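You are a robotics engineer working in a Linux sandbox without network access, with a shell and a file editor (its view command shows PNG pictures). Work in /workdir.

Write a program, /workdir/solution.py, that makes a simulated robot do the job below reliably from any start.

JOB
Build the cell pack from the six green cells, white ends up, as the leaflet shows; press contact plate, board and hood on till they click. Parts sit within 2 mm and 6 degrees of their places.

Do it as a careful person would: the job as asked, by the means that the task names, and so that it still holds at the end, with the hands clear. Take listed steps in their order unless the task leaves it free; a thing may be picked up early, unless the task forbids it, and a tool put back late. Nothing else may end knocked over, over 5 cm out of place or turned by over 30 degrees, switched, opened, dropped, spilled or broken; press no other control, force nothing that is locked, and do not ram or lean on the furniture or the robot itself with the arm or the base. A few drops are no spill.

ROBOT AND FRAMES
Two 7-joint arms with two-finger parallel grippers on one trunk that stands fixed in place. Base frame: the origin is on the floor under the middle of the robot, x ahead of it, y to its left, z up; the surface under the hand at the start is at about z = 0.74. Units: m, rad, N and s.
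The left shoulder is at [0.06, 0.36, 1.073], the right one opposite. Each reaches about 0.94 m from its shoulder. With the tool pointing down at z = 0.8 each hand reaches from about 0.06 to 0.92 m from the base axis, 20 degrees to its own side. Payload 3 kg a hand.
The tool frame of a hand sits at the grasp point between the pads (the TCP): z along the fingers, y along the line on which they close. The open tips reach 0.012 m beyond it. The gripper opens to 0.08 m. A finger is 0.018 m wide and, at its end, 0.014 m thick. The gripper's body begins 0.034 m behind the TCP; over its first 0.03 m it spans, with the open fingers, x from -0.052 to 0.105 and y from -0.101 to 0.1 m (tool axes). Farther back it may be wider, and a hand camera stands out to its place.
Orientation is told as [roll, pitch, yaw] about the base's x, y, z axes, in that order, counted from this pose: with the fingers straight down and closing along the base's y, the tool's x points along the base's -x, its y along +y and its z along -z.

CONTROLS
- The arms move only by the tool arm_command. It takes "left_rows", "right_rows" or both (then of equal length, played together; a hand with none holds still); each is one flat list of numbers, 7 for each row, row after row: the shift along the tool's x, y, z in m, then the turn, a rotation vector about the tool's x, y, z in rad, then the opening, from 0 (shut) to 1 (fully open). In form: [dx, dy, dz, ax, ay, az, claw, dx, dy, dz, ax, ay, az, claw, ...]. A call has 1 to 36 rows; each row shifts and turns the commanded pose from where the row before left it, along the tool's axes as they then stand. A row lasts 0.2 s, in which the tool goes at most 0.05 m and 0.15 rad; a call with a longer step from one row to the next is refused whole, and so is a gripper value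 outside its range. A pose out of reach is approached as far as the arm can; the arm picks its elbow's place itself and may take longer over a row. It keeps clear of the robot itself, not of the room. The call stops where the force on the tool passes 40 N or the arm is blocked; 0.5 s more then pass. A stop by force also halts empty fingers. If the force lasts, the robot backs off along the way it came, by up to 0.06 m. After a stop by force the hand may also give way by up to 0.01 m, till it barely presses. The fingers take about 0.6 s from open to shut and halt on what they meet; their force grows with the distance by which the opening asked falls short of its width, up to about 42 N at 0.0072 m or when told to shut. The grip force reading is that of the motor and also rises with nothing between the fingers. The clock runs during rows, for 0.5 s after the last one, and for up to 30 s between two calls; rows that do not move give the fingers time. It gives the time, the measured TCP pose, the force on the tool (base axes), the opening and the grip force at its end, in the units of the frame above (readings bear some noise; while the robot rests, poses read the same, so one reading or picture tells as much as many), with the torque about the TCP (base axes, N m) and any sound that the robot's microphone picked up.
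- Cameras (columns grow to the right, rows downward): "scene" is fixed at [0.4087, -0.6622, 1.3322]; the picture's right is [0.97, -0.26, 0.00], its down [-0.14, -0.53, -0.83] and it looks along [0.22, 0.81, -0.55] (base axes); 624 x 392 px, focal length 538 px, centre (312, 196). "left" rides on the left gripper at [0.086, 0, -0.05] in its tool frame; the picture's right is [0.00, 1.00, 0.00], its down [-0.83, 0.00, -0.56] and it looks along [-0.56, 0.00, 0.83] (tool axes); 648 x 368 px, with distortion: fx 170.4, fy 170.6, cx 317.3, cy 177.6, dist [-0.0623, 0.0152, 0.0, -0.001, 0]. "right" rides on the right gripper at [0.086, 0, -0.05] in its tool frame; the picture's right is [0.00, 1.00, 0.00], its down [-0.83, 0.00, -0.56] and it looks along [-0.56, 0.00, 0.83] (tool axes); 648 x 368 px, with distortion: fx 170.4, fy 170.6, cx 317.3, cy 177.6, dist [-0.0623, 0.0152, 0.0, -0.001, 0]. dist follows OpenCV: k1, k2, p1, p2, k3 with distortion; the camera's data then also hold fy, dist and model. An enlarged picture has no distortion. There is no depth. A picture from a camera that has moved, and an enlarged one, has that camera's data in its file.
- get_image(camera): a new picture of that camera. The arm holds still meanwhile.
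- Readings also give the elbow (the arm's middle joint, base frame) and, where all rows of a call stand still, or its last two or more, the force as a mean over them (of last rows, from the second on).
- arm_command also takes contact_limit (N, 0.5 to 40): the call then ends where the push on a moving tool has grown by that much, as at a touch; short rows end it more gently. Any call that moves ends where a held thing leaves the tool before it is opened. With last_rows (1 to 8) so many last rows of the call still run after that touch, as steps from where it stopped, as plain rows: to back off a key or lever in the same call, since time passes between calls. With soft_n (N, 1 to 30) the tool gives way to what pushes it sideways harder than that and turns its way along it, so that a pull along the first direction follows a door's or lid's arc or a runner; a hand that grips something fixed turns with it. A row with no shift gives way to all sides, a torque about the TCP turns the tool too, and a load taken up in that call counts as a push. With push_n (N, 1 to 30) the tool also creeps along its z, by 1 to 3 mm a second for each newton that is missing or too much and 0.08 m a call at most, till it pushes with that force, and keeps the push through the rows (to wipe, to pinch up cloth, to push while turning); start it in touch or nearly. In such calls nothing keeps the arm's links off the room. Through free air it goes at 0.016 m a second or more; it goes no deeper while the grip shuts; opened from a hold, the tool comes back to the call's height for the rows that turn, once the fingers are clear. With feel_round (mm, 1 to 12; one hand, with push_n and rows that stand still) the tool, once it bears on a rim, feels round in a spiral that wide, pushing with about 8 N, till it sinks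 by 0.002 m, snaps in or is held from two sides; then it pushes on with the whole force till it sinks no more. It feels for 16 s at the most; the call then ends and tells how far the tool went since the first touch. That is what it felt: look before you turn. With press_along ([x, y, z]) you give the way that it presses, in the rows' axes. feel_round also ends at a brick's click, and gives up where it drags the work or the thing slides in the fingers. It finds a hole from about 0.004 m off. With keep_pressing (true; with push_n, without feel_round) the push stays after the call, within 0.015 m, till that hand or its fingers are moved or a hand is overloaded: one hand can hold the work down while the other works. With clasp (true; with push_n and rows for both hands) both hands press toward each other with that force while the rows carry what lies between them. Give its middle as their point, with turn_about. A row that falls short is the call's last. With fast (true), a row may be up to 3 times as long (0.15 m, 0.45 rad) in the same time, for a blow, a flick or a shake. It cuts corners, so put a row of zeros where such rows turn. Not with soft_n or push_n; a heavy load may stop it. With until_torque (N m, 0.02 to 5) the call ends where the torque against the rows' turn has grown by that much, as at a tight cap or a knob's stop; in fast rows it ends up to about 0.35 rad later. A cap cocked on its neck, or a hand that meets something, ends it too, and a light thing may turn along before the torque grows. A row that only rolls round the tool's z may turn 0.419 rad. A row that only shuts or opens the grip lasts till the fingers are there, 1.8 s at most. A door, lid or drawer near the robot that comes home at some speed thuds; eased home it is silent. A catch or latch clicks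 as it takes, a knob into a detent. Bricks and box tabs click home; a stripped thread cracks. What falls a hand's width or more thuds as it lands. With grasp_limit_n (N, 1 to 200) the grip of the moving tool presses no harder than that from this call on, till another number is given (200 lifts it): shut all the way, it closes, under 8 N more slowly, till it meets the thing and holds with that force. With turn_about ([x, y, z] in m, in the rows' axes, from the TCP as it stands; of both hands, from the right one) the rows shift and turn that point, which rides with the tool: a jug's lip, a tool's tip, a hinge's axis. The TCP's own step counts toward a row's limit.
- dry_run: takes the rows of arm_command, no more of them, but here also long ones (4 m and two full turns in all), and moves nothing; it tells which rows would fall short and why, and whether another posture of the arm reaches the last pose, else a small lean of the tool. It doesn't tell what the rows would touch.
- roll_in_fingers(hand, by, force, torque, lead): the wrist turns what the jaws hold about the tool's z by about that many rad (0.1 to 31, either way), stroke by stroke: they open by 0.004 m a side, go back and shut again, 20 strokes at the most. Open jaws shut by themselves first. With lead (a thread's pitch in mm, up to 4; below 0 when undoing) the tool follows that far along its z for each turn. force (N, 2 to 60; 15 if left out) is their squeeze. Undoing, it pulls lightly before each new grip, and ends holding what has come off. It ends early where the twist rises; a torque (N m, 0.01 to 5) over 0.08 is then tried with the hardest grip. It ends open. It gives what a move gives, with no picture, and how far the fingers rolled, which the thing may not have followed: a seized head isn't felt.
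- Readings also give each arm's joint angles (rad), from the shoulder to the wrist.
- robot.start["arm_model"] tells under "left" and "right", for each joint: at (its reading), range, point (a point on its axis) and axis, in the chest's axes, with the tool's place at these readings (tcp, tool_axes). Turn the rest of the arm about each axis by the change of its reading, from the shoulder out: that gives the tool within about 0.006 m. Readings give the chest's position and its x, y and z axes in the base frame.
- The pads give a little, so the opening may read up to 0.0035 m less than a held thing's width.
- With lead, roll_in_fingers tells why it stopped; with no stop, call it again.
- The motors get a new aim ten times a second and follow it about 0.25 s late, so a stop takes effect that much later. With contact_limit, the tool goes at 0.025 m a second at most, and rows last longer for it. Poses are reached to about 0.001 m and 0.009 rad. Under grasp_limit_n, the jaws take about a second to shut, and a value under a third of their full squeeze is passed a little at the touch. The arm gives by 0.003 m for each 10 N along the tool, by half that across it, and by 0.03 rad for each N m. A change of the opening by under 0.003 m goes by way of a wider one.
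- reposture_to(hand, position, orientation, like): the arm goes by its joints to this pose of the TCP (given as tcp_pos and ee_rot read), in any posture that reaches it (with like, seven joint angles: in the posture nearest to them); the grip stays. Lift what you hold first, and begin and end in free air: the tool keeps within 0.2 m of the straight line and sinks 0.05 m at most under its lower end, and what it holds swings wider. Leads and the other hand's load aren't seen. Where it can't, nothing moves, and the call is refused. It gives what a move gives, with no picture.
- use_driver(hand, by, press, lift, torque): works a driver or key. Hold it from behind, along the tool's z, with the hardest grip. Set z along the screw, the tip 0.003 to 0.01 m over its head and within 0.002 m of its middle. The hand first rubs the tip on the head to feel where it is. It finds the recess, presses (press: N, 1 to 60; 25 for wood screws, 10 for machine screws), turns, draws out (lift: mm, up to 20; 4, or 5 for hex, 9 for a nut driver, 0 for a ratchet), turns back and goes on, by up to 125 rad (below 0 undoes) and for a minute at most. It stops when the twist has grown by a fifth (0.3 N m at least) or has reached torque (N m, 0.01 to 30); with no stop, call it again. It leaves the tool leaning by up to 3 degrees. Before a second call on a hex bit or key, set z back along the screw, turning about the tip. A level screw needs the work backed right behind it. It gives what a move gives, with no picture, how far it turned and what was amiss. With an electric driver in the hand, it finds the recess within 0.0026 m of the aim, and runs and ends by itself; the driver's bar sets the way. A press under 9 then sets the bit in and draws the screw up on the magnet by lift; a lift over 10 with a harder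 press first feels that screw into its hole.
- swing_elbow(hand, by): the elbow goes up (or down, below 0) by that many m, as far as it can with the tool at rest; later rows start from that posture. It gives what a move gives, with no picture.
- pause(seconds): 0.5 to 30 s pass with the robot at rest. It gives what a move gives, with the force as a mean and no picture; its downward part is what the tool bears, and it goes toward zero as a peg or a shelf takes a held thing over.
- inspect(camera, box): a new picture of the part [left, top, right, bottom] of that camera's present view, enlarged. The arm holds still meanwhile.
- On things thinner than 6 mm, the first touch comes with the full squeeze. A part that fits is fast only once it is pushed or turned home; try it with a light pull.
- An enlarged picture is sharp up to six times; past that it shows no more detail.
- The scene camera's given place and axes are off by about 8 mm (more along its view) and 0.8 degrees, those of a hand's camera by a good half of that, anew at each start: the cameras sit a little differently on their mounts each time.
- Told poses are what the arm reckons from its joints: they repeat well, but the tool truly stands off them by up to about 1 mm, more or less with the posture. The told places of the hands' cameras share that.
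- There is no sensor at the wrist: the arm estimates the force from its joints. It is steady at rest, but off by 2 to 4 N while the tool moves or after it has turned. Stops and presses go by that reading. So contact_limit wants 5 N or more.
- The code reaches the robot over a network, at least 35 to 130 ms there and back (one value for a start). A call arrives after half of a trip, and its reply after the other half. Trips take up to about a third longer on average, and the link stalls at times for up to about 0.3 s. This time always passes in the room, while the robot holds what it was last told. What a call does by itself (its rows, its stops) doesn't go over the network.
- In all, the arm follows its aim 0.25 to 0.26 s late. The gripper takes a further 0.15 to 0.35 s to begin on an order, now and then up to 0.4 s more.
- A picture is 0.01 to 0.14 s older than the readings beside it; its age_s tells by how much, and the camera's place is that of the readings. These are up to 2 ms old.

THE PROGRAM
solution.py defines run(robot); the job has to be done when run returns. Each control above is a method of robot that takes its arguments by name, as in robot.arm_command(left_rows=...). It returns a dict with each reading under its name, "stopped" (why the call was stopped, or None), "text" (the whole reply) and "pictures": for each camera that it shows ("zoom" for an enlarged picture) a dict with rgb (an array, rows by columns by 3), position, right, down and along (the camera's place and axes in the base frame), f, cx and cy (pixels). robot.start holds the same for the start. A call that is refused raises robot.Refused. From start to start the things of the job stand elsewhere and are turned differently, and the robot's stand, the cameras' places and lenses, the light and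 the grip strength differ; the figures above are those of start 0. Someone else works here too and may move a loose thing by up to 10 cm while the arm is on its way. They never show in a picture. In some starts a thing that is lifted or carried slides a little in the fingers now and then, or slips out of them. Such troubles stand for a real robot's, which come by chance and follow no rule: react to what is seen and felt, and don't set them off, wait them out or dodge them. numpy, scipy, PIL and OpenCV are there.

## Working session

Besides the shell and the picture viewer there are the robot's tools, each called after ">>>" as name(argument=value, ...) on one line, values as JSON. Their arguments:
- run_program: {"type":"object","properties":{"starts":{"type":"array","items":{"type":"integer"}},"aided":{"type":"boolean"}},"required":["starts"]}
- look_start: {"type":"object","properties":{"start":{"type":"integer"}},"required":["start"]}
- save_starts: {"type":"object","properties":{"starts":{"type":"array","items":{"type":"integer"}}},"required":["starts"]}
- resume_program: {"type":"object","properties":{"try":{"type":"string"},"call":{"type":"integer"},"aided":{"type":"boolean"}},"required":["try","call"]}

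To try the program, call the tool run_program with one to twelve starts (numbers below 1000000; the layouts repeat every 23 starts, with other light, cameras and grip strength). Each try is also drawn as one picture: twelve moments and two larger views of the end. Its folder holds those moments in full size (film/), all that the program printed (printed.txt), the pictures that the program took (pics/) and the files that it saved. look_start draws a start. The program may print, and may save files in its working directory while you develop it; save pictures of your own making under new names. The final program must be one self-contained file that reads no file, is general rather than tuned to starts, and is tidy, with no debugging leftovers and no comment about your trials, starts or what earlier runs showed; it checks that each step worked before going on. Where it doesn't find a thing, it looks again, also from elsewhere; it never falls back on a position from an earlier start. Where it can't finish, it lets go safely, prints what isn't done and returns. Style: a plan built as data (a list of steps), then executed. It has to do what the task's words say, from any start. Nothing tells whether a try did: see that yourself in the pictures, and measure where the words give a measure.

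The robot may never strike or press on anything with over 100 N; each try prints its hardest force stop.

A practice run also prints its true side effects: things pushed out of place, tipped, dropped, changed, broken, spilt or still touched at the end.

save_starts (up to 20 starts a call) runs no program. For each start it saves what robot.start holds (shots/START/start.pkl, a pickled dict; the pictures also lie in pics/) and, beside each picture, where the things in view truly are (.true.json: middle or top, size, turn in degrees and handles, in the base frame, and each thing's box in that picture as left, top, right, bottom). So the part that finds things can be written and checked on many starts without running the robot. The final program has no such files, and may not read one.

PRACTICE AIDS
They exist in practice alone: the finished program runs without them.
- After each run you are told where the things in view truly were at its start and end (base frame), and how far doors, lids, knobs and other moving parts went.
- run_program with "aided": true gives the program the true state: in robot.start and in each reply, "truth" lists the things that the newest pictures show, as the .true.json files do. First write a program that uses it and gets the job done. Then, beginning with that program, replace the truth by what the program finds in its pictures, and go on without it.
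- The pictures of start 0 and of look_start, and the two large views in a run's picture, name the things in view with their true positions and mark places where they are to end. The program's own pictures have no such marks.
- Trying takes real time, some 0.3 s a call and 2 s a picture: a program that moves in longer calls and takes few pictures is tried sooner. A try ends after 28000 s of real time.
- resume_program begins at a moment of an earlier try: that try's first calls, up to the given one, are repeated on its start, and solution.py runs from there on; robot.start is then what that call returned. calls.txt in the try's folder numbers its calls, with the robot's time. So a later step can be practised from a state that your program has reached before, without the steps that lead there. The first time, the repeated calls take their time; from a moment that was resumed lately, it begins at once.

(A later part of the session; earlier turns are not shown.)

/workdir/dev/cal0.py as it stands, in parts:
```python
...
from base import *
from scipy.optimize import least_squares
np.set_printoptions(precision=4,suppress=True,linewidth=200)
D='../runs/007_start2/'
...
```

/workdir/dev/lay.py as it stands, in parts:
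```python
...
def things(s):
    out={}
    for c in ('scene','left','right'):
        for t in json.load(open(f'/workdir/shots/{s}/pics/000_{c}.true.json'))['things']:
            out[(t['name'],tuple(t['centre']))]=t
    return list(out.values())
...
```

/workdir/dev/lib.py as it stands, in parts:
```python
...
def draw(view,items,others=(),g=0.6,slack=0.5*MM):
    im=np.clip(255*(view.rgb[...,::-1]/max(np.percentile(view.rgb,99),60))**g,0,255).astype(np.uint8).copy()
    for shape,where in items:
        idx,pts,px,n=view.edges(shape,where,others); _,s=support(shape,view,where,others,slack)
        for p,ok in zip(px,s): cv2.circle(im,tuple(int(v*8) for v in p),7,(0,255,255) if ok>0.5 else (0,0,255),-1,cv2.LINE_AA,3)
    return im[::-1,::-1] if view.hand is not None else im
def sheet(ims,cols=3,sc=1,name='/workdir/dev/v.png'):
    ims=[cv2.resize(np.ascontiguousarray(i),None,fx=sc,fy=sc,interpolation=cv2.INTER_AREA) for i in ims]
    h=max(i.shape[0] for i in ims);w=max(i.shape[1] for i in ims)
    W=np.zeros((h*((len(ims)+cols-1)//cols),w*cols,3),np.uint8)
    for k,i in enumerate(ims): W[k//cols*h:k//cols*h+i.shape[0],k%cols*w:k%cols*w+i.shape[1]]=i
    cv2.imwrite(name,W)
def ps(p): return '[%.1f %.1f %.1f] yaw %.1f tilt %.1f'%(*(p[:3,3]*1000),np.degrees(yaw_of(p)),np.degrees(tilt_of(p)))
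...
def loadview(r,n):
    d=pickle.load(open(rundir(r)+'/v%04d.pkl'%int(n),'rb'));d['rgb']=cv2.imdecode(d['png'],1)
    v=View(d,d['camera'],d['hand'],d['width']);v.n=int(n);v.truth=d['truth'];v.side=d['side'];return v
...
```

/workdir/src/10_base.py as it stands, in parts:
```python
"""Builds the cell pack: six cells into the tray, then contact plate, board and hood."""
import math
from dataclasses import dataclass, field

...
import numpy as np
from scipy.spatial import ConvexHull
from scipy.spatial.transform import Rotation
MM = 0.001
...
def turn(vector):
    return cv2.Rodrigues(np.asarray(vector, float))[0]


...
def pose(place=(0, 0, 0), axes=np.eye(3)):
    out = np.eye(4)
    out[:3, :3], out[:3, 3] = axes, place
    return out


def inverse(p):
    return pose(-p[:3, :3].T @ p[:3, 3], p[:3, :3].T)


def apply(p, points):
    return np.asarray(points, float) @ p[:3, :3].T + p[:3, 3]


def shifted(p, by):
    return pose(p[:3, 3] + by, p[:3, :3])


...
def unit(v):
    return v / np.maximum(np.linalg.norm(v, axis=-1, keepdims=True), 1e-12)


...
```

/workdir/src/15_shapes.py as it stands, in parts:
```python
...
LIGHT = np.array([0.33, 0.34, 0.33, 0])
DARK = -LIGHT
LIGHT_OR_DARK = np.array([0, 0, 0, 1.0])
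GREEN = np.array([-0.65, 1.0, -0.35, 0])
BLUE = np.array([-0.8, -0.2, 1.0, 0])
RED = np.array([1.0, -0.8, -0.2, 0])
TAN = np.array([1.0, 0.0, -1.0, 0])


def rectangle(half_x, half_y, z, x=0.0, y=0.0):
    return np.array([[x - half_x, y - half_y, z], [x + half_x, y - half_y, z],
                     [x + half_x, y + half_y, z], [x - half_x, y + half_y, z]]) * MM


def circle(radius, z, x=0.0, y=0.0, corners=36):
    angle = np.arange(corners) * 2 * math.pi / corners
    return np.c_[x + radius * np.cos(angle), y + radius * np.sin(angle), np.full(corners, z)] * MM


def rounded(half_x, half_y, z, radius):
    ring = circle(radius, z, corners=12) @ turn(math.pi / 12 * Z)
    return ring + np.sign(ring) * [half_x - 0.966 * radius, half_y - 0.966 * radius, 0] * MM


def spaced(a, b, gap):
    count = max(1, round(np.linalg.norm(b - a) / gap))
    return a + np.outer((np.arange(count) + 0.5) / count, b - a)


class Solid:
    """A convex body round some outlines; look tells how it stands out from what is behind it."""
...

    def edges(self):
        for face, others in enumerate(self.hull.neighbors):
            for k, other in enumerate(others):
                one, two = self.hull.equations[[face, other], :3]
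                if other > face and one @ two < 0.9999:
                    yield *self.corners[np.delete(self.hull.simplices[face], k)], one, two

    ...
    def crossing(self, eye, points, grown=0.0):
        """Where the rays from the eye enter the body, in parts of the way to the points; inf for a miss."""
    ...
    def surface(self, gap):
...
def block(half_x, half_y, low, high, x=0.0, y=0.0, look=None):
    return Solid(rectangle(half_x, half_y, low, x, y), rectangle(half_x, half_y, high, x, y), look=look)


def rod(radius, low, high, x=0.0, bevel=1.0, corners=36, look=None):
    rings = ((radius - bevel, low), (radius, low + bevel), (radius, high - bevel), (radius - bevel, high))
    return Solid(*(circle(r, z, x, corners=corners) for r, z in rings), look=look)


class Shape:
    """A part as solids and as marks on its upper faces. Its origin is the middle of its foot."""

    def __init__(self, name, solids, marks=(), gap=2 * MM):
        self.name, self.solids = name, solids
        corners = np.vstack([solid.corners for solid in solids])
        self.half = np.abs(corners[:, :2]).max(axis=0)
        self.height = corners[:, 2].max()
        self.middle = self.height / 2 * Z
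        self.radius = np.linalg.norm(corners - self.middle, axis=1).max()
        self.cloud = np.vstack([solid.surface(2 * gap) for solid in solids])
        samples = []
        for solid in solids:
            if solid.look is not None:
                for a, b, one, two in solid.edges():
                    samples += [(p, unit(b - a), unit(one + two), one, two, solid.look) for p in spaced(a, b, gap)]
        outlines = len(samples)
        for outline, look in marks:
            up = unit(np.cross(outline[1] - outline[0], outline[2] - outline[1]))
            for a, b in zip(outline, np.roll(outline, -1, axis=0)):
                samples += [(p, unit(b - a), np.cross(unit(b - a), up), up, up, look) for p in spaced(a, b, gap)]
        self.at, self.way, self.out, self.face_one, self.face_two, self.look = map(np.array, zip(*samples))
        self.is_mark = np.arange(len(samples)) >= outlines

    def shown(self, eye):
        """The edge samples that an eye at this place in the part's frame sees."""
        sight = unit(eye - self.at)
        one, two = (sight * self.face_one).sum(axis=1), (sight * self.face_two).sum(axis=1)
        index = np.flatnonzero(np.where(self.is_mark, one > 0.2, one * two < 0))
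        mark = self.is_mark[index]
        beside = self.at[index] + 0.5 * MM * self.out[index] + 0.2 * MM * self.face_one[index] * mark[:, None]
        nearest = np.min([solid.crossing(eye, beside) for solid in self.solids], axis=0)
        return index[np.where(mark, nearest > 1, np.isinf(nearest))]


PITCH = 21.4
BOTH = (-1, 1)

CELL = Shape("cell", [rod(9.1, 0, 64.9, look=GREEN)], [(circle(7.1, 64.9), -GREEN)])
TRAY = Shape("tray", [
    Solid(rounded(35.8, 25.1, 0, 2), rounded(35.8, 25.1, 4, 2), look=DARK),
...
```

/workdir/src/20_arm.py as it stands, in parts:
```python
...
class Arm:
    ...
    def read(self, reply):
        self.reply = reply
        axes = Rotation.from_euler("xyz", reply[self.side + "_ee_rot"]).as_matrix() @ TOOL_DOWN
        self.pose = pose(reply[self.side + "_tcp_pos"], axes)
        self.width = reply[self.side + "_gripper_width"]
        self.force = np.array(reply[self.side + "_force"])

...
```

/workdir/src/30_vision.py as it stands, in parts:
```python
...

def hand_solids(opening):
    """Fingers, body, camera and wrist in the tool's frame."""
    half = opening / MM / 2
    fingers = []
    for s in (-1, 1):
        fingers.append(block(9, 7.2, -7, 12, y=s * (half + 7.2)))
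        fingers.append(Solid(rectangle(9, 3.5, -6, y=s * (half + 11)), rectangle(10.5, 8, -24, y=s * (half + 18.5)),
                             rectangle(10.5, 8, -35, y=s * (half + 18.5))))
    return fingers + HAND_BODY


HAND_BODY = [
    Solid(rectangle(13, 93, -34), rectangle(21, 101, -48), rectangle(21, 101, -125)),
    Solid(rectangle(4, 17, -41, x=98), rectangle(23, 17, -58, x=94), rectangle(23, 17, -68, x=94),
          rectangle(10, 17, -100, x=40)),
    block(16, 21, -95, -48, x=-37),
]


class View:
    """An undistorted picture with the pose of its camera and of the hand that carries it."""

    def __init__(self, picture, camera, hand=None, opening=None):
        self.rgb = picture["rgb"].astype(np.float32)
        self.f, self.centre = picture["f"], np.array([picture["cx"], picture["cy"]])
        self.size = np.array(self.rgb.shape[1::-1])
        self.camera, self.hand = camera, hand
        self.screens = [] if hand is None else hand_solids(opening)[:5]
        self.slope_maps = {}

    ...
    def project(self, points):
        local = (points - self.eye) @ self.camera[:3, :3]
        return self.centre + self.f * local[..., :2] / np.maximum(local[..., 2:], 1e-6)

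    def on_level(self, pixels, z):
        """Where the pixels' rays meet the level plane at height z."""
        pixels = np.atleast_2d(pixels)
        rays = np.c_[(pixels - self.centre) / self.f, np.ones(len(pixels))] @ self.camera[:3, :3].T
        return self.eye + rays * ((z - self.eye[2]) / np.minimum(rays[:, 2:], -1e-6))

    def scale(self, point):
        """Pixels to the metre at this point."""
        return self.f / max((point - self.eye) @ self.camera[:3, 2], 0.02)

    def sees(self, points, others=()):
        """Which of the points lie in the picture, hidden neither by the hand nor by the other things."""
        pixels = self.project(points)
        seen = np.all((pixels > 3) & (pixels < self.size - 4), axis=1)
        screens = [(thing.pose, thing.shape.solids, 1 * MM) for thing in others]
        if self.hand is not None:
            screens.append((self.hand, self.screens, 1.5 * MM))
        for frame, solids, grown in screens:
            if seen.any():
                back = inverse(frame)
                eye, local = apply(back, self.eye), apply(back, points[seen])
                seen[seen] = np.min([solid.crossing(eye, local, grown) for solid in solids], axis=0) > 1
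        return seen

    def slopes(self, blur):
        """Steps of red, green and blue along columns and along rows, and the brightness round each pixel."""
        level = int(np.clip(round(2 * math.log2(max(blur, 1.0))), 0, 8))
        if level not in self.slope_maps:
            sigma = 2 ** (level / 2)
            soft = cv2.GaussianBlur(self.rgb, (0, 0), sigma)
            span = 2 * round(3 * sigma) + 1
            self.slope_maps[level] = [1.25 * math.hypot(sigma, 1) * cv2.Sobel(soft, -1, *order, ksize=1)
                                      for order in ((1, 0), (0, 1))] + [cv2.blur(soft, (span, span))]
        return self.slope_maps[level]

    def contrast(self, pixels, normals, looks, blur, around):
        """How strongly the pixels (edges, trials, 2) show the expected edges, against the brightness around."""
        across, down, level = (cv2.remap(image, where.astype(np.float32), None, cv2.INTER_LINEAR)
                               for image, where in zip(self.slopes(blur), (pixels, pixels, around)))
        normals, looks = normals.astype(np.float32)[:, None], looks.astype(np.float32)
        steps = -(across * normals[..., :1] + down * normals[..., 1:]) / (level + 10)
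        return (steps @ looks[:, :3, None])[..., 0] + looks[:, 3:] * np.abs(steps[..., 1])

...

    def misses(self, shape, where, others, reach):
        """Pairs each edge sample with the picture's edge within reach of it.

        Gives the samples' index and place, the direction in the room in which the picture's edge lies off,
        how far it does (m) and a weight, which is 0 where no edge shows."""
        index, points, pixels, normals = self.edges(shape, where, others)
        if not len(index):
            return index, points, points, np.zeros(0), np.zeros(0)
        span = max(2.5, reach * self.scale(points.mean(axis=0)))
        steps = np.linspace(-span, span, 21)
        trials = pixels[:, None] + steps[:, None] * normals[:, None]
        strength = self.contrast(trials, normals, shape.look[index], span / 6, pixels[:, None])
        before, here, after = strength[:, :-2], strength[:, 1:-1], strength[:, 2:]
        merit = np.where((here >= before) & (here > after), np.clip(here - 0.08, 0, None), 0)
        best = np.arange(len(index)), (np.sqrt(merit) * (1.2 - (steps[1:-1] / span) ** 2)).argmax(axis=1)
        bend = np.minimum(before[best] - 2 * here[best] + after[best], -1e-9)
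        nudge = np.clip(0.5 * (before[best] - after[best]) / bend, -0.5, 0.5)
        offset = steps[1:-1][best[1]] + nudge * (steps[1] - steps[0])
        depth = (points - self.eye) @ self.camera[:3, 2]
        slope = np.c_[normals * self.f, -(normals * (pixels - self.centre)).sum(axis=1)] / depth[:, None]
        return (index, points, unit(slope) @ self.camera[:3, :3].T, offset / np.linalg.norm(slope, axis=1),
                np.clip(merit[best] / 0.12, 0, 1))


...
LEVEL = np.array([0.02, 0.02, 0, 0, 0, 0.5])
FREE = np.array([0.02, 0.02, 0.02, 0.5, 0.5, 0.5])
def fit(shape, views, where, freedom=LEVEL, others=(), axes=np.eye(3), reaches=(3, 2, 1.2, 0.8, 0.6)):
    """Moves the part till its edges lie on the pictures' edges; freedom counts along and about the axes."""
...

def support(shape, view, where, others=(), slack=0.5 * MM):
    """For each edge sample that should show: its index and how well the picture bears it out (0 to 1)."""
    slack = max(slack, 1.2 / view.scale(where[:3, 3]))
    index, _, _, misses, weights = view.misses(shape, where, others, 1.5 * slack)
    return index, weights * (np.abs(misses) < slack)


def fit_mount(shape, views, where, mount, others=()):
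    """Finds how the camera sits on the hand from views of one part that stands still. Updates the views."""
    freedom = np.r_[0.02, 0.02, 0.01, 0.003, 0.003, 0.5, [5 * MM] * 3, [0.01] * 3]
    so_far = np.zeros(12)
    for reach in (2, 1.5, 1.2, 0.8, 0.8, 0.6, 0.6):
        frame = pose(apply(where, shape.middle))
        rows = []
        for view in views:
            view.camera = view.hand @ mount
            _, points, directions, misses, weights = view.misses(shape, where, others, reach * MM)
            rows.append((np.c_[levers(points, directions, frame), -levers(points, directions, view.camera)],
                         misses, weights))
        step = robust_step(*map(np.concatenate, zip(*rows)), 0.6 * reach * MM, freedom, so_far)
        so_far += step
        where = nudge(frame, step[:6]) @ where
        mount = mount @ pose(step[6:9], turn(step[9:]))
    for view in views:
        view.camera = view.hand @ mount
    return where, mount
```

View /workdir/dev/v.png

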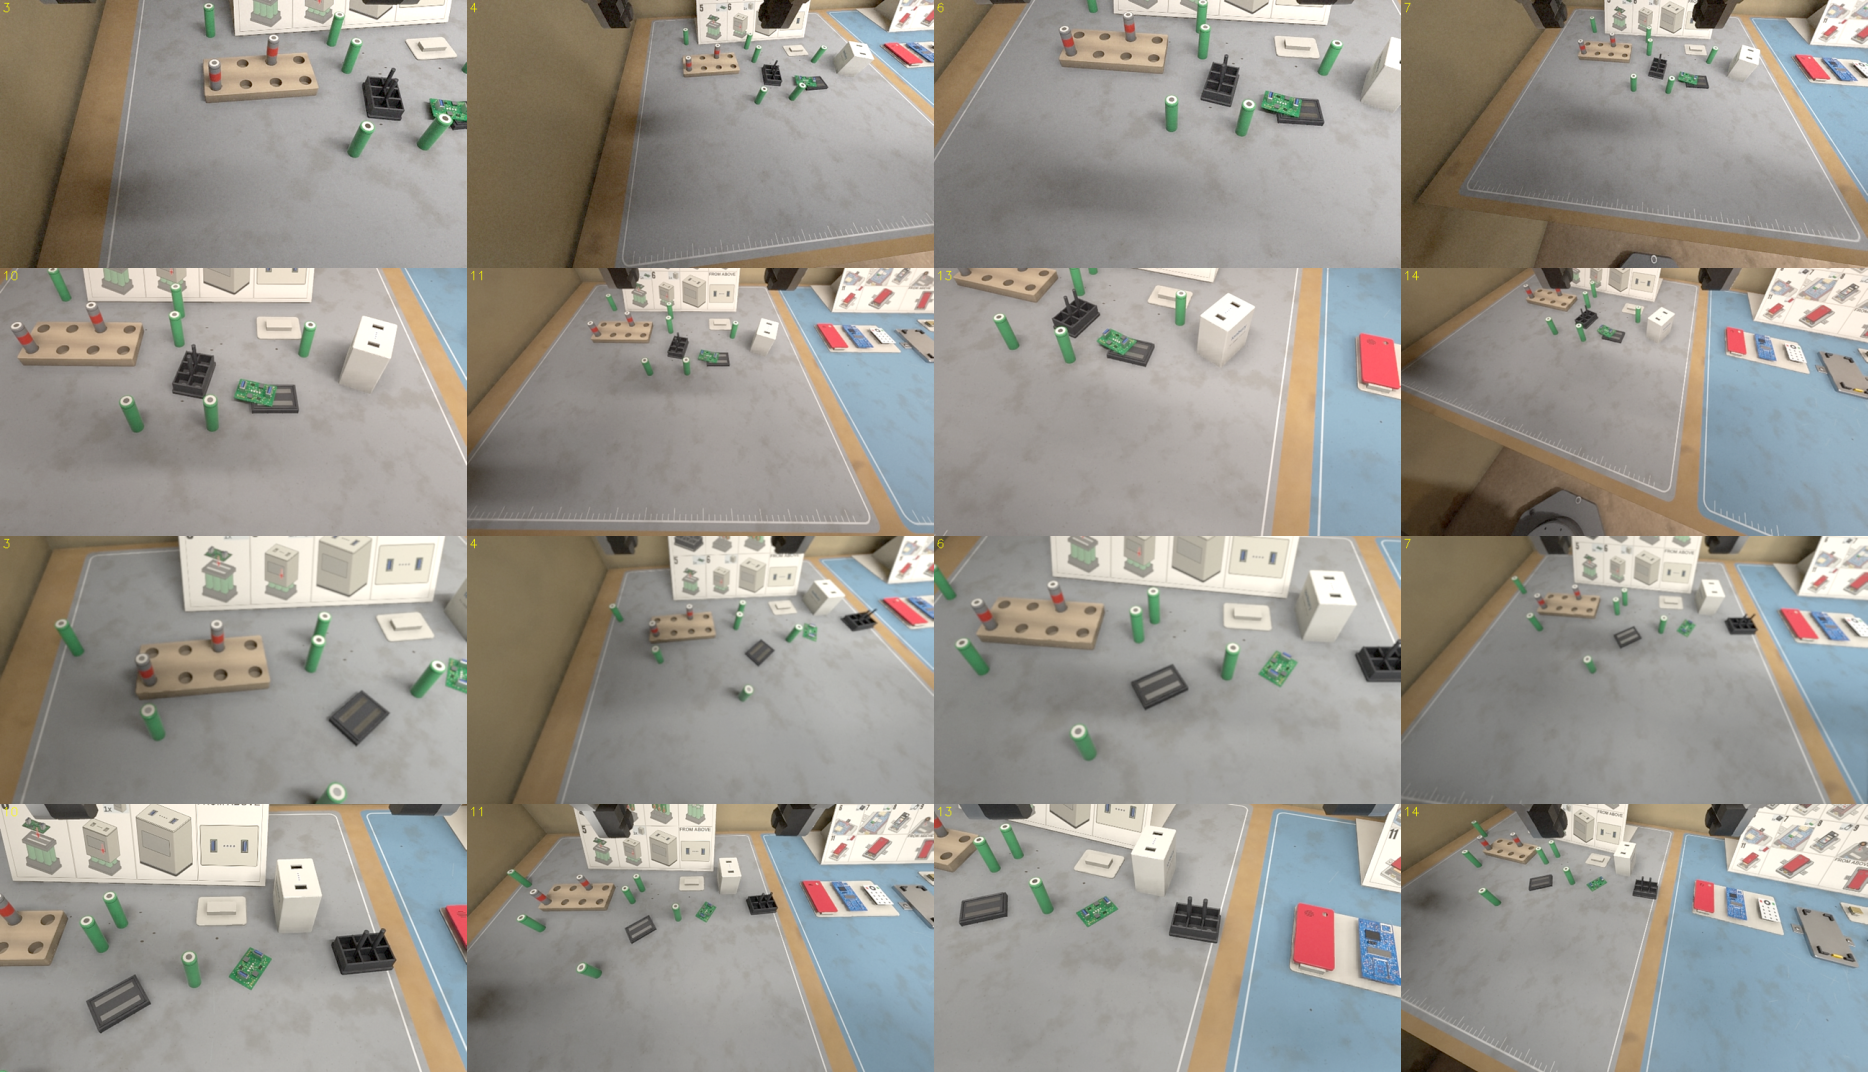

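```bash
cd /workdir && python3 - <<'EOF'
import re
s=open('src/15_shapes.py').read()
i=s.index('class Shape:')
s=s[:i]+'''class Shape:
    """A thing as solids and as marks on its faces. Its origin is the middle of its foot, x its long axis."""

    def __init__(self, name, solids, marks=(), gap=2 * MM):
        self.name, self.solids, self.marks = name, solids, marks
        self.corners = np.vstack([solid.corners for solid in solids])
        self.half = np.abs(self.corners[:, :2]).max(axis=0)
        self.height = self.corners[:, 2].max()
        self.middle = self.height / 2 * Z
        self.radius = np.linalg.norm(self.corners - self.middle, axis=1).max()
        self.is_round = abs(self.half[0] - self.half[1]) < 0.1 * MM
        self.cloud = np.vstack([solid.surface(2 * gap) for solid in solids])
        samples = []
        for solid in solids:
            if solid.look is not None:
                for a, b, one, two in solid.edges():
                    samples += [(p, unit(b - a), unit(one + two), one, two, solid.look) for p in spaced(a, b, gap)]
        outlines = len(samples)
        for outline, look in marks:
            up = unit(np.cross(outline[1] - outline[0], outline[2] - outline[1]))
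            for a, b in zip(outline, np.roll(outline, -1, axis=0)):
                samples += [(p, unit(b - a), np.cross(unit(b - a), up), up, up, look) for p in spaced(a, b, gap)]
        self.at, self.way, self.out, self.face_one, self.face_two, self.look = map(np.array, zip(*samples))
        self.is_mark = np.arange(len(samples)) >= outlines

    def shown(self, eye):
        """The edge samples that an eye at this place in the thing's frame sees."""
        sight = unit(eye - self.at)
        one, two = (sight * self.face_one).sum(axis=1), (sight * self.face_two).sum(axis=1)
        index = np.flatnonzero(np.where(self.is_mark, one > 0.2, one * two < 0))
        mark = self.is_mark[index]
        beside = self.at[index] + 0.5 * MM * self.out[index] + 0.2 * MM * self.face_one[index] * mark[:, None]
        nearest = np.min([solid.crossing(eye, beside) for solid in self.solids], axis=0)
        return index[np.where(mark, nearest > 1, np.isinf(nearest))]

    def box(self, margin):
        x, y = self.half + margin
        return np.array([[s * x, t * y, z] for s in BOTH for t in BOTH for z in (0, self.height)])


def cell_shape(name, look, marks):
    return Shape(name, [rod(9.1, 0, 64.7, look=look)], marks)


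BOTH = (-1, 1)
PITCH = 21.4

CELL = Shape("cell", [rod(9.1, 0, 64.7, look=GREEN)],
             [(circle(7.05, 64.7, corners=24), 0.5 * LIGHT - GREEN), (circle(3.75, 65.15, corners=12), LIGHT_OR_DARK)])
TRAY = Shape("tray", [
    Solid(rounded(35.7, 25, 0, 2), rounded(35.7, 25, 5.7, 2), look=DARK),
    Solid(rectangle(33.4, 22.6, 5.7), rectangle(33.4, 22.6, 22.7), rectangle(32.4, 21.6, 23.8), look=DARK),
    *(rod(3.2, 20, 63.3, x=s * PITCH / 2, corners=16, look=DARK) for s in BOTH)])
PLATE = Shape("contact plate", [
    block(33.3, 22.6, 0.9, 9.5, look=DARK),
    *(block(1, 21.2, 9.5, 12.35, x=s * 29.7, look=DARK) for s in BOTH),
    *(block(30.7, 1, 9.5, 12.35, y=s * 20.2, look=DARK) for s in BOTH)],
    [(rectangle(25.05, 3.56, 9.95, y=s * PITCH / 2), LIGHT) for s in BOTH])
BOARD = Shape("board", [
    block(27.83, 17.84, 0.2, 1.4, look=GREEN), *(block(3.5, 7.2, 1.4, 12.8, x=s * 19) for s in BOTH)],
    [(rectangle(1.05, 5.8, 13, x=s * 19.8), BLUE) for s in BOTH])
HOOD = Shape("hood", [
    Solid(rounded(35.65, 24.95, 0, 2), rounded(35.65, 24.95, 79.7, 2), rounded(34.85, 24.15, 80.5, 2), look=CREAM)],
    [(rectangle(4.2, 7.9, 80.5, x=s * 19), DARK) for s in BOTH])

DEAD_CELL = Shape("dead cell", [rod(9.1, 5, 29, corners=12), rod(9.2, 29, 47, look=RED), rod(9.1, 47, 70, corners=12)])
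STAND = Shape("cell stand", [block(90, 42, 0, 18.5, look=TAN)], gap=4 * MM)
REST = Shape("board rest", [block(38, 28, 0, 2, look=CREAM), block(20, 10, 2, 13)])
LEAFLET = Shape("leaflet", [Solid(rectangle(96.5, 210, 0), rectangle(1, 210, 265, x=95.5), look=0.5 * LIGHT + CREAM)],
                gap=8 * MM)
MAT = Shape("mat", [block(370, 385, -1, 0, look=-TAN)], gap=20 * MM)


@dataclass(eq=False)
class Thing:
    shape: Shape
    pose: np.ndarray

    @property
    def middle(self):
        return apply(self.pose, self.shape.middle)

    @property
    def cloud(self):
        return apply(self.pose, self.shape.cloud)

    def box(self, margin=10 * MM):
        return apply(self.pose, self.shape.box(margin))

    def distance(self, points):
        local = apply(inverse(self.pose), points)
        return min(solid.distance(local).min() for solid in self.shape.solids)
'''
s=s.replace('''def cell_shape(name, look, marks):
    return Shape(name, [rod(9.1, 0, 64.7, look=look)], marks)


''','')
s=s.replace('TAN = np.array([1.0, 0.0, -1.0, 0])\n','TAN = np.array([1.0, 0.0, -1.0, 0])\nCREAM = LIGHT_OR_DARK + TAN\n')
open('src/15_shapes.py','w').write(s)
EOF
python3 - <<'EOF'
exec(open('/workdir/dev/lib.py').read())
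sys.path.insert(0,'/workdir/dev');from lay import things
T=things(7)
SH={'cell stand':STAND,'dead cell':DEAD_CELL,'board rest':REST,'leaflet':LEAFLET,'green cell':CELL,'case hood':HOOD}
ims=[]
for r,n in(('10_7',10),('10_7',11),('10_13',10),('10_13',11)):
    v=loadview(r,n);print([(t['name'],t['centre'],t['yaw'],t['size']) for t in v.truth if t['name'] in('leaflet','board rest')])
    it=[(SH[t['name']],pose([*t['centre'][:2],.7405],turn(np.radians(t['yaw']+(90 if t['name']=='leaflet' else 0))*Z))) for t in v.truth if t['name'] in SH]
    it.append((MAT,pose([.73,.075,.7405] if r=='10_7' else [.63,.175,.7405])))
    ims.append(draw(v,it,slack=3*MM))
sheet(ims,2,1.4)
EOF
```

```text
[]
[]
[('board rest', [0.76, 0.025, 0.747], -90.0, [0.076, 0.056, 0.013])]
[('board rest', [0.76, 0.025, 0.747], -90.0, [0.076, 0.056, 0.013])]
```

View /workdir/dev/v.png

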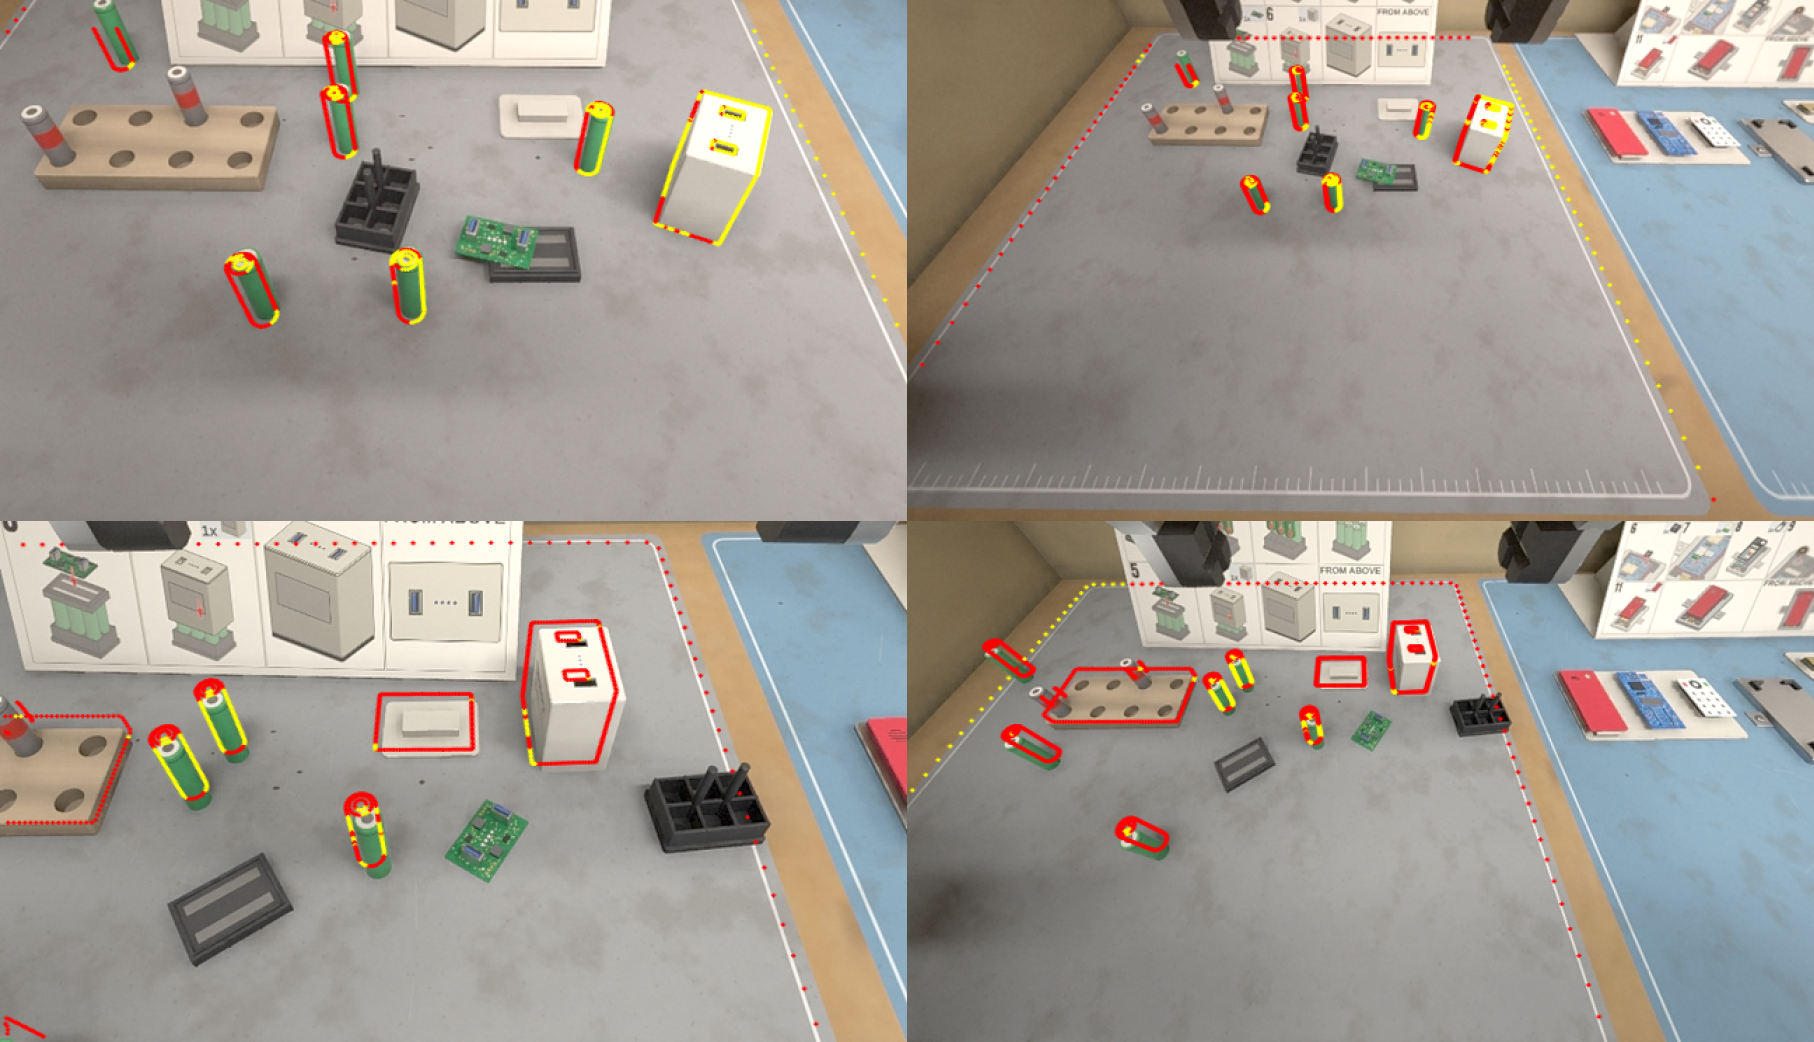

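```bash
cd /workdir && python3 - <<'EOF'
s=open('src/30_vision.py').read()
s=s.replace('''HAND_BODY = [
    Solid(rectangle(13, 93, -34), rectangle(21, 101, -48), rectangle(21, 101, -125)),
    Solid(rectangle(4, 17, -41, x=98), rectangle(23, 17, -58, x=94), rectangle(23, 17, -68, x=94),
          rectangle(10, 17, -100, x=40)),
    block(16, 21, -95, -48, x=-37),
]
''','''HAND_BODY = [
    Solid(rectangle(13, 93, -34), rectangle(21, 101, -48), rectangle(32, 103, -110)),
    Solid(rectangle(4, 17, -48, x=88), rectangle(20, 17, -72, x=92), rectangle(10, 17, -110, x=40)),
    block(16, 21, -95, -46, x=-37),
    rod(50, -280, -105, corners=12),
]
''')
s=s.replace('''def hand_solids(opening):
    """Fingers, body, camera and wrist in the tool's frame."""
    half = opening / MM / 2
''','''@functools.cache
def hand_solids(opening_mm):
    """Fingers, body, camera and wrist in the tool's frame."""
    half = opening_mm / 2
''')
s=s.replace('''    def __init__(self, picture, camera, hand=None, opening=None):''','''    def __init__(self, picture, camera, hand, opening):''')
s=s.replace('''[] if hand is None else hand_solids(opening)[:5]''','''hand_solids(round(opening / MM))[:5]''')
a=s.index('    def on_level(');b=s.index('    def scale(')
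s=s[:a]+s[b:]
a=s.index('    def sees(');b=s.index('    def slopes(')
s=s[:a]+'''    def frames(self, points, border=3):
        pixels = self.project(points)
        return np.all((pixels > border) & (pixels < self.size - 1 - border), axis=-1)

    def sees(self, points, others=()):
        """Which of the points lie in the picture, hidden neither by the hand nor by the other things."""
        seen = self.frames(points)
        rays = unit(points - self.eye)
        screens = [(self.hand, self.screens, 1.5 * MM)]
        for thing in others:
            if np.any(np.linalg.norm(np.cross(rays, thing.middle - self.eye), axis=1) < thing.shape.radius):
                screens.append((thing.pose, thing.shape.solids, 1 * MM))
        for frame, solids, grown in screens:
            if seen.any():
                back = inverse(frame)
                eye, local = apply(back, self.eye), apply(back, points[seen])
                seen[seen] = np.min([solid.crossing(eye, local, grown) for solid in solids], axis=0) > 1
        return seen

    def unexplained(self, things):
        """A mask of the pixels that none of the things covers."""
        mask = np.ones(self.rgb.shape[:2], np.uint8)
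        for thing in things:
            for solid in thing.shape.solids:
                pixels = np.clip(self.project(apply(thing.pose, solid.corners)), -1e4, 1e4)
                cv2.fillConvexPoly(mask, cv2.convexHull(pixels.round().astype(np.int32)), 0)
        return cv2.erode(mask, np.ones((5, 5), np.uint8))

'''+s[b:]
s=s.replace('''        across, down, level = (cv2.remap(image, where.astype(np.float32), None, cv2.INTER_LINEAR)
                               for image, where in zip(self.slopes(blur), (pixels, pixels, around)))
''','''        across, down, level = map(sample, self.slopes(blur), (pixels, pixels, around))
''')
s=s.replace('''class View:''','''def sample(image, pixels):
    return cv2.remap(image, pixels.astype(np.float32), None, cv2.INTER_LINEAR)


class View:''')
a=s.index('    def edges(');b=s.index('    def misses(')
s=s[:a]+'''    def outline(self, shape, where, index):
        """These edge samples' places in the room, their pixels and the outward direction there."""
        points = apply(where, shape.at[index])
        pixels = self.project(points)
        way, out = (self.project(points + 0.1 * MM * v[index] @ where[:3, :3].T) - pixels
                    for v in (shape.way, shape.out))
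        normals = unit(way[:, ::-1] * [1, -1])
        return points, pixels, normals * np.where((normals * out).sum(axis=1) < 0, -1, 1)[:, None]

    def edges(self, shape, where, others=()):
        """The index and the outline of the edge samples that show in this picture."""
        index = shape.shown(apply(inverse(where), self.eye))
        index = index[self.sees(apply(where, shape.at[index]), others)]
        return index, *self.outline(shape, where, index)

'''+s[b:]
a=s.index('def support(')
s=s[:a]+'''def support(shape, view, where, others=(), slack=0.5 * MM):
    """For each edge sample that should show: its index and how well the picture bears it out (0 to 1)."""
    slack = max(slack, 1.2 / view.scale(where[:3, 3]))
    index, _, _, misses, weights = view.misses(shape, where, others, 1.5 * slack)
    return index, weights * (np.abs(misses) < slack)


def agreement(shape, views, where, others=(), slack=1 * MM):
    """The share of the thing's outline and of its marks that the pictures bear out; little if few edges show."""
    index, borne = map(np.concatenate, zip(*(support(shape, view, where, others, slack) for view in views)))
    weights = np.where(shape.is_mark[index], 1.5, 1)
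    return (weights * borne).sum() / max(weights.sum(), 50)


def fit_mount(shape, sightings, mount, others=()):
    """Finds how the camera sits on the hand, from a thing that stands still and where each view alone places it.

    Gives the mount, the thing's pose and the usual miss of an edge in the worst view."""
    planes = []
    for view, where in sightings:
        index, _, directions, misses, weights = view.misses(shape, where, others, 0.8 * MM)
        points = apply(inverse(view.camera), apply(where, shape.at[index]) + directions * misses[:, None])
        normals = unit(np.cross(np.cross(points, directions @ view.camera[:3, :3]), points))
        planes.append((view.hand, shape.at[index][weights > 0.5], normals[weights > 0.5]))

    def changed(change):
        return mount @ pose(change[:3], turn(change[3:6])), sightings[0][1] @ pose(change[6:9], turn(change[9:]))

    def misses_by_view(change):
        camera, where = changed(change)
        return [(apply(inverse(hand @ camera) @ where, at) * normals).sum(axis=1) for hand, at, normals in planes]

    freedom = np.repeat([5 * MM, 0.01, 50 * MM, 0.5], 3)
    best = least_squares(lambda c: np.r_[np.concatenate(misses_by_view(c)) / (0.4 * MM), c / freedom],
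                         np.zeros(12), loss="soft_l1", x_scale=freedom).x
    return *changed(best), max(np.median(np.abs(misses)) for misses in misses_by_view(best))
'''
open('src/30_vision.py','w').write(s)
s=open('src/10_base.py').read()
s=s.replace('import math\n','import functools\nimport math\n').replace('from scipy.spatial import','from scipy.optimize import least_squares\nfrom scipy.spatial import')
open('src/10_base.py','w').write(s)
EOF
cat > src/40_find.py <<'EOF'


# ---------------------------------------------------------------- finding

def scores(shape, masks, where, shifts, blur):
    """How clearly the thing's edges show, shifted by each of the shifts; masks holds each view's free pixels."""
    total, count = np.zeros(len(shifts)), np.zeros(len(shifts))
    for view, mask in masks.items():
        index = shape.shown(apply(inverse(where), view.eye))
        index = index[::max(1, len(index) // 40)]
        points, _, normals = view.outline(shape, where, index)
        trials = view.project(points[:, None] + shifts)
        free = sample(mask, trials)
        contrast = view.contrast(trials, normals, shape.look[index], blur * view.scale(where[:3, 3]), trials)
        total += (np.clip(contrast / 0.25, -0.5, 1) * free).mean(axis=0)
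        count += free.mean(axis=0)
    return total / (count + 0.3)


def level_grid(half, step):
    count = round(half / step)
    x, y = np.mgrid[-count:count + 1, -count:count + 1].reshape(2, -1) * step
    return np.c_[x, y, np.zeros(len(x))]


def best_views(views, point, radius=0.0):
    """Of the views from each place, the most enlarged one that frames a ball round the point, or else the point."""
    best = {}
    for view in sorted(views, key=lambda view: (bool(view.frames(point, radius * view.scale(point))), view.f)):
        if view.frames(point):
            best[tuple(view.eye.round(2))] = view
    return list(best.values())


def upright(shape, z):
    return [pose(z * Z, turn(yaw * Z)) for yaw in np.radians([0] if shape.is_round else range(0, 180, 15))]


def lying(shape, z):
    """The ways in which a tall part may lie on a side, its middle over the origin."""
    sides = [(Y, shape.half[0])] + ([] if shape.is_round else [(X, shape.half[1])])
    return [pose((z + half) * Z, turn(yaw * Z) @ turn(math.pi / 2 * axis)) @ pose(-shape.middle)
            for axis, half in sides for yaw in np.radians(range(0, 360, 10))]


class Search:
    """Looks for one shape in some views, leaving out what the other things cover."""

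    def __init__(self, shape, views, others=(), slack=2.5 * MM):
        self.shape, self.others, self.slack = shape, others, slack
        self.masks = {view: view.unexplained(others) for view in views}
        self.step = float(np.clip(0.6 * shape.half.min(), 6 * MM, 20 * MM))

    def views_of(self, point, radius):
        views = list(self.masks)
        return views if self.shape.radius > 0.15 else best_views(views, point, radius)

    def best_of(self, attitudes, centre, half, step):
        """Each place of a level grid round the centre, with its best score and the attitude that gives it."""
        shifts = level_grid(half, step)
        views = self.views_of(apply(attitudes[0], self.shape.middle) + centre, max(half, self.shape.radius) / 2)
        masks = {view: self.masks[view] for view in views}
        table = np.array([scores(self.shape, masks, shifted(a, centre), shifts, 0.55 * step) for a in attitudes])
        return centre + shifts, table.max(axis=0), table.argmax(axis=0)

    def seeds(self, attitudes, centre, half, count):
        tiles = [self.best_of(attitudes[::2], centre + tile, min(half, 0.07), self.step)
                 for tile in level_grid(half, 0.14)]
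        places, values, _ = map(np.concatenate, zip(*tiles))
        for _ in range(count):
            if values.max() > 0.12:
                place = places[values.argmax()]
                values[np.linalg.norm(places - place, axis=1) < 2.5 * self.step] = 0
                yield place

    def settled(self, where):
        """Fits the thing from this pose on. Gives how well it then agrees, and its pose."""
        views = self.views_of(apply(where, self.shape.middle), self.shape.radius / 2)
        if not views:
            return 0.0, where
        reaches = np.geomspace(max(0.5 * self.step, 4 * MM), 0.7 * self.slack, 5) / MM
        level = fit(self.shape, views, where, LEVEL, self.others, reaches=reaches)
        results = [(agreement(self.shape, views, level, self.others, self.slack), level)]
        if len(views) > 1 and self.shape in PARTS and 0.25 < results[0][0] < 0.85:
            free = fit(self.shape, views, level, FREE, self.others, reaches=[8, 7, *reaches])
            results.append((agreement(self.shape, views, free, self.others, self.slack) - 0.08, free))
        return max(results, key=lambda result: result[0])

    def near(self, attitudes, centre, half, count=4):
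        """The likeliest poses within half of the centre (its height aside), best first, with their agreement."""
        found = []
        for seed in self.seeds(attitudes, centre * [1, 1, 0], half, count):
            places, values, which = self.best_of(attitudes, seed, 1.35 * self.step, self.step / 3)
            found.append(self.settled(shifted(attitudes[which[values.argmax()]], places[values.argmax()])))
        return sorted(found, key=lambda result: -result[0])
EOF
sed -i 's/^DEAD_CELL = /PARTS = (CELL, HOOD, TRAY, BOARD, PLATE)\n\nDEAD_CELL = /' src/15_shapes.py
cat > dev/f1.py <<'EOF'
exec(open('/workdir/dev/lib.py').read())
ims=[]
for r,ns in (('10_7',(6,7)),('10_7',(10,11)),('10_13',(6,7)),('10_13',(10,11))):
    V=[loadview(r,n) for n in ns];things=[];L=.7405
    t=time.time();R=Search(MAT,V,slack=8*MM).near([pose(L*Z)],np.array([.7,.1,0]),.2,2);mat=R[0][1];print(r,'mat',[round(a,2) for a,_ in R],ps(mat),round(time.time()-t,1))
    for sh,n in((LEAFLET,1),(STAND,1),(DEAD_CELL,3),(CELL,6),(HOOD,1),(TRAY,1),(BOARD,1),(PLATE,1),(REST,1)):
        t=time.time();R=Search(sh,V,list(things),slack=(5 if sh is LEAFLET else 2.5)*MM).near([pose(L*Z)] if sh is LEAFLET else upright(sh,L),mat[:3,3],.4,n+3)
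        print('  ',sh.name,[float(round(a,2)) for a,_ in R],ps(R[0][1]) if R else '',round(time.time()-t,1))
        things+=[Thing(sh,p) for a,p in R[:n] if a>.45]
    ims.append(draw(V[0],[(t.shape,t.pose) for t in things]+[(MAT,mat)],slack=2*MM))
sheet(ims,2,1.3)
EOF
python3 dev/f1.py
```

```text
10_7 mat [np.float64(0.86), np.float64(0.67)] [729.4 81.2 740.5] yaw -0.2 tilt 0.0 0.2
   leaflet [0.97, 0.74, 0.62, 0.53] [1022.1 68.9 740.5] yaw 0.4 tilt 0.0 0.2
   cell stand [0.85, 0.84, 0.36, 0.0] [805.9 249.8 740.5] yaw 90.1 tilt 0.0 0.2
   dead cell [0.39, 0.36, 0.36, 0.34, 0.31, 0.27] [842.0 228.1 740.5] yaw 0.5 tilt 0.0 0.1
   cell [0.98, 0.96, 0.94, 0.94, 0.88, 0.88, 0.83, 0.83, 0.42] [657.4 33.0 740.5] yaw 11.0 tilt 0.0 0.2
   hood [0.41, 0.41, 0.0, 0.0] [1040.5 485.5 740.5] yaw -0.8 tilt 0.0 0.2
   tray [1.0, 0.34, 0.29, 0.0] [741.6 63.5 740.5] yaw 167.9 tilt 0.0 0.4
   board [0.87, 0.34, 0.3, 0.16] [718.2 -32.0 740.5] yaw 75.9 tilt 0.0 0.4
   contact plate [0.86, 0.38, 0.3, 0.08] [701.0 -54.1 740.5] yaw 90.4 tilt 0.0 0.4
   board rest [0.95, 0.65, 0.0, 0.0] [856.3 -74.7 740.5] yaw 88.9 tilt 0.0 0.2
10_7 mat [np.float64(0.81), np.float64(0.68)] [734.0 75.0 740.5] yaw -0.4 tilt 0.0 0.1
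   leaflet [0.94, 0.66, 0.57, 0.47] [1031.3 59.5 740.5] yaw -0.8 tilt 0.0 0.2
   cell stand [0.9, 0.54, 0.52, 0.36] [816.4 246.9 740.5] yaw 89.1 tilt 0.0 0.2
   dead cell [0.41, 0.41, 0.39, 0.24, 0.17, 0.15] [802.5 327.3 740.5] yaw 0.3 tilt 0.0 0.1
   cell [1.0, 1.0, 1.0, 0.98, 0.95, 0.95, 0.87, 0.8, 0.36] [944.4 320.0 740.5] yaw -2.1 tilt 0.0 0.2
   hood [0.68, 0.15, 0.0, 0.0] [1133.8 -225.2 740.5] yaw 87.9 tilt 0.0 0.3
   tray [1.0, 0.48, 0.3, 0.0] [749.0 59.9 740.5] yaw 167.4 tilt 0.0 0.4
   board [0.91, 0.28, 0.04, 0.0] [722.8 -33.0 740.5] yaw 73.9 tilt 0.0 0.3
   contact plate [0.89, 0.15, 0.05, 0.01] [707.0 -58.3 740.5] yaw 90.0 tilt 0.0 0.4
   board rest [0.98, 0.5, 0.0, 0.0] [862.6 -79.1 740.5] yaw 90.2 tilt 0.0 0.2
10_13 mat [np.float64(0.5), np.float64(0.45)] [646.8 177.6 740.5] yaw -1.8 tilt 0.0 0.1
   leaflet [0.89, 0.7, 0.66, 0.5] [918.3 162.1 740.5] yaw -2.4 tilt 0.0 0.2
   cell stand [0.9, 0.43, 0.38, 0.32] [708.5 346.1 740.5] yaw 90.2 tilt 0.0 0.2
   dead cell [0.38, 0.36, 0.26, 0.24, 0.24, 0.24] [693.1 426.6 740.5] yaw 0.3 tilt 0.0 0.1
   cell [0.96, 0.91, 0.91, 0.91, 0.89, 0.89, 0.74, 0.74, 0.5] [509.7 222.8 740.5] yaw -9.4 tilt 0.0 0.2
   hood [0.93, 0.0, 0.0, 0.0] [754.8 -88.0 740.5] yaw 2.0 tilt 0.0 0.3
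   tray [0.99, 0.35, 0.28, 0.0] [676.0 -176.2 740.5] yaw 96.9 tilt 0.0 0.4
   board [1.0, 0.33, 0.0, 0.0] [660.9 -21.7 740.5] yaw 146.8 tilt 0.0 0.4
   contact plate [1.0, 0.28, 0.28, 0.15] [610.4 147.8 740.5] yaw 123.5 tilt 0.0 0.4
   board rest [0.99, 0.34, 0.33, 0.0] [761.6 19.1 740.5] yaw 90.0 tilt 0.0 0.2
10_13 mat [np.float64(0.7), np.float64(0.69)] [640.8 167.1 740.5] yaw 0.4 tilt 0.0 0.1
   leaflet [0.91, 0.79, 0.66, 0.58] [908.3 154.9 740.5] yaw -2.0 tilt 0.0 0.2
   cell stand [0.86, 0.58, 0.53, 0.41] [697.8 343.5 740.5] yaw 90.1 tilt 0.0 0.2
   dead cell [0.41, 0.39, 0.24, 0.24, 0.24, 0.14] [728.7 327.4 740.5] yaw 0.0 tilt 0.0 0.1
   cell [0.98, 0.96, 0.96, 0.94, 0.94, 0.91, 0.91, 0.85, 0.84] [631.8 53.8 740.5] yaw 1.5 tilt 0.0 0.2
   hood [0.98, 0.46, 0.36, 0.31] [746.7 -87.6 740.5] yaw 2.1 tilt 0.0 0.2
   tray [1.0, 0.52, 0.49, 0.4] [669.2 -176.3 740.5] yaw 96.0 tilt 0.0 0.3
   board [1.0, 0.36, 0.02, 0.0] [652.4 -21.8 740.5] yaw 146.9 tilt 0.0 0.3
   contact plate [1.0, 0.73, 0.31, 0.29] [601.3 146.4 740.5] yaw 123.8 tilt 0.0 0.3
   board rest [0.99, 0.56, 0.37, 0.32] [752.7 19.7 740.5] yaw 89.9 tilt 0.0 0.2
```

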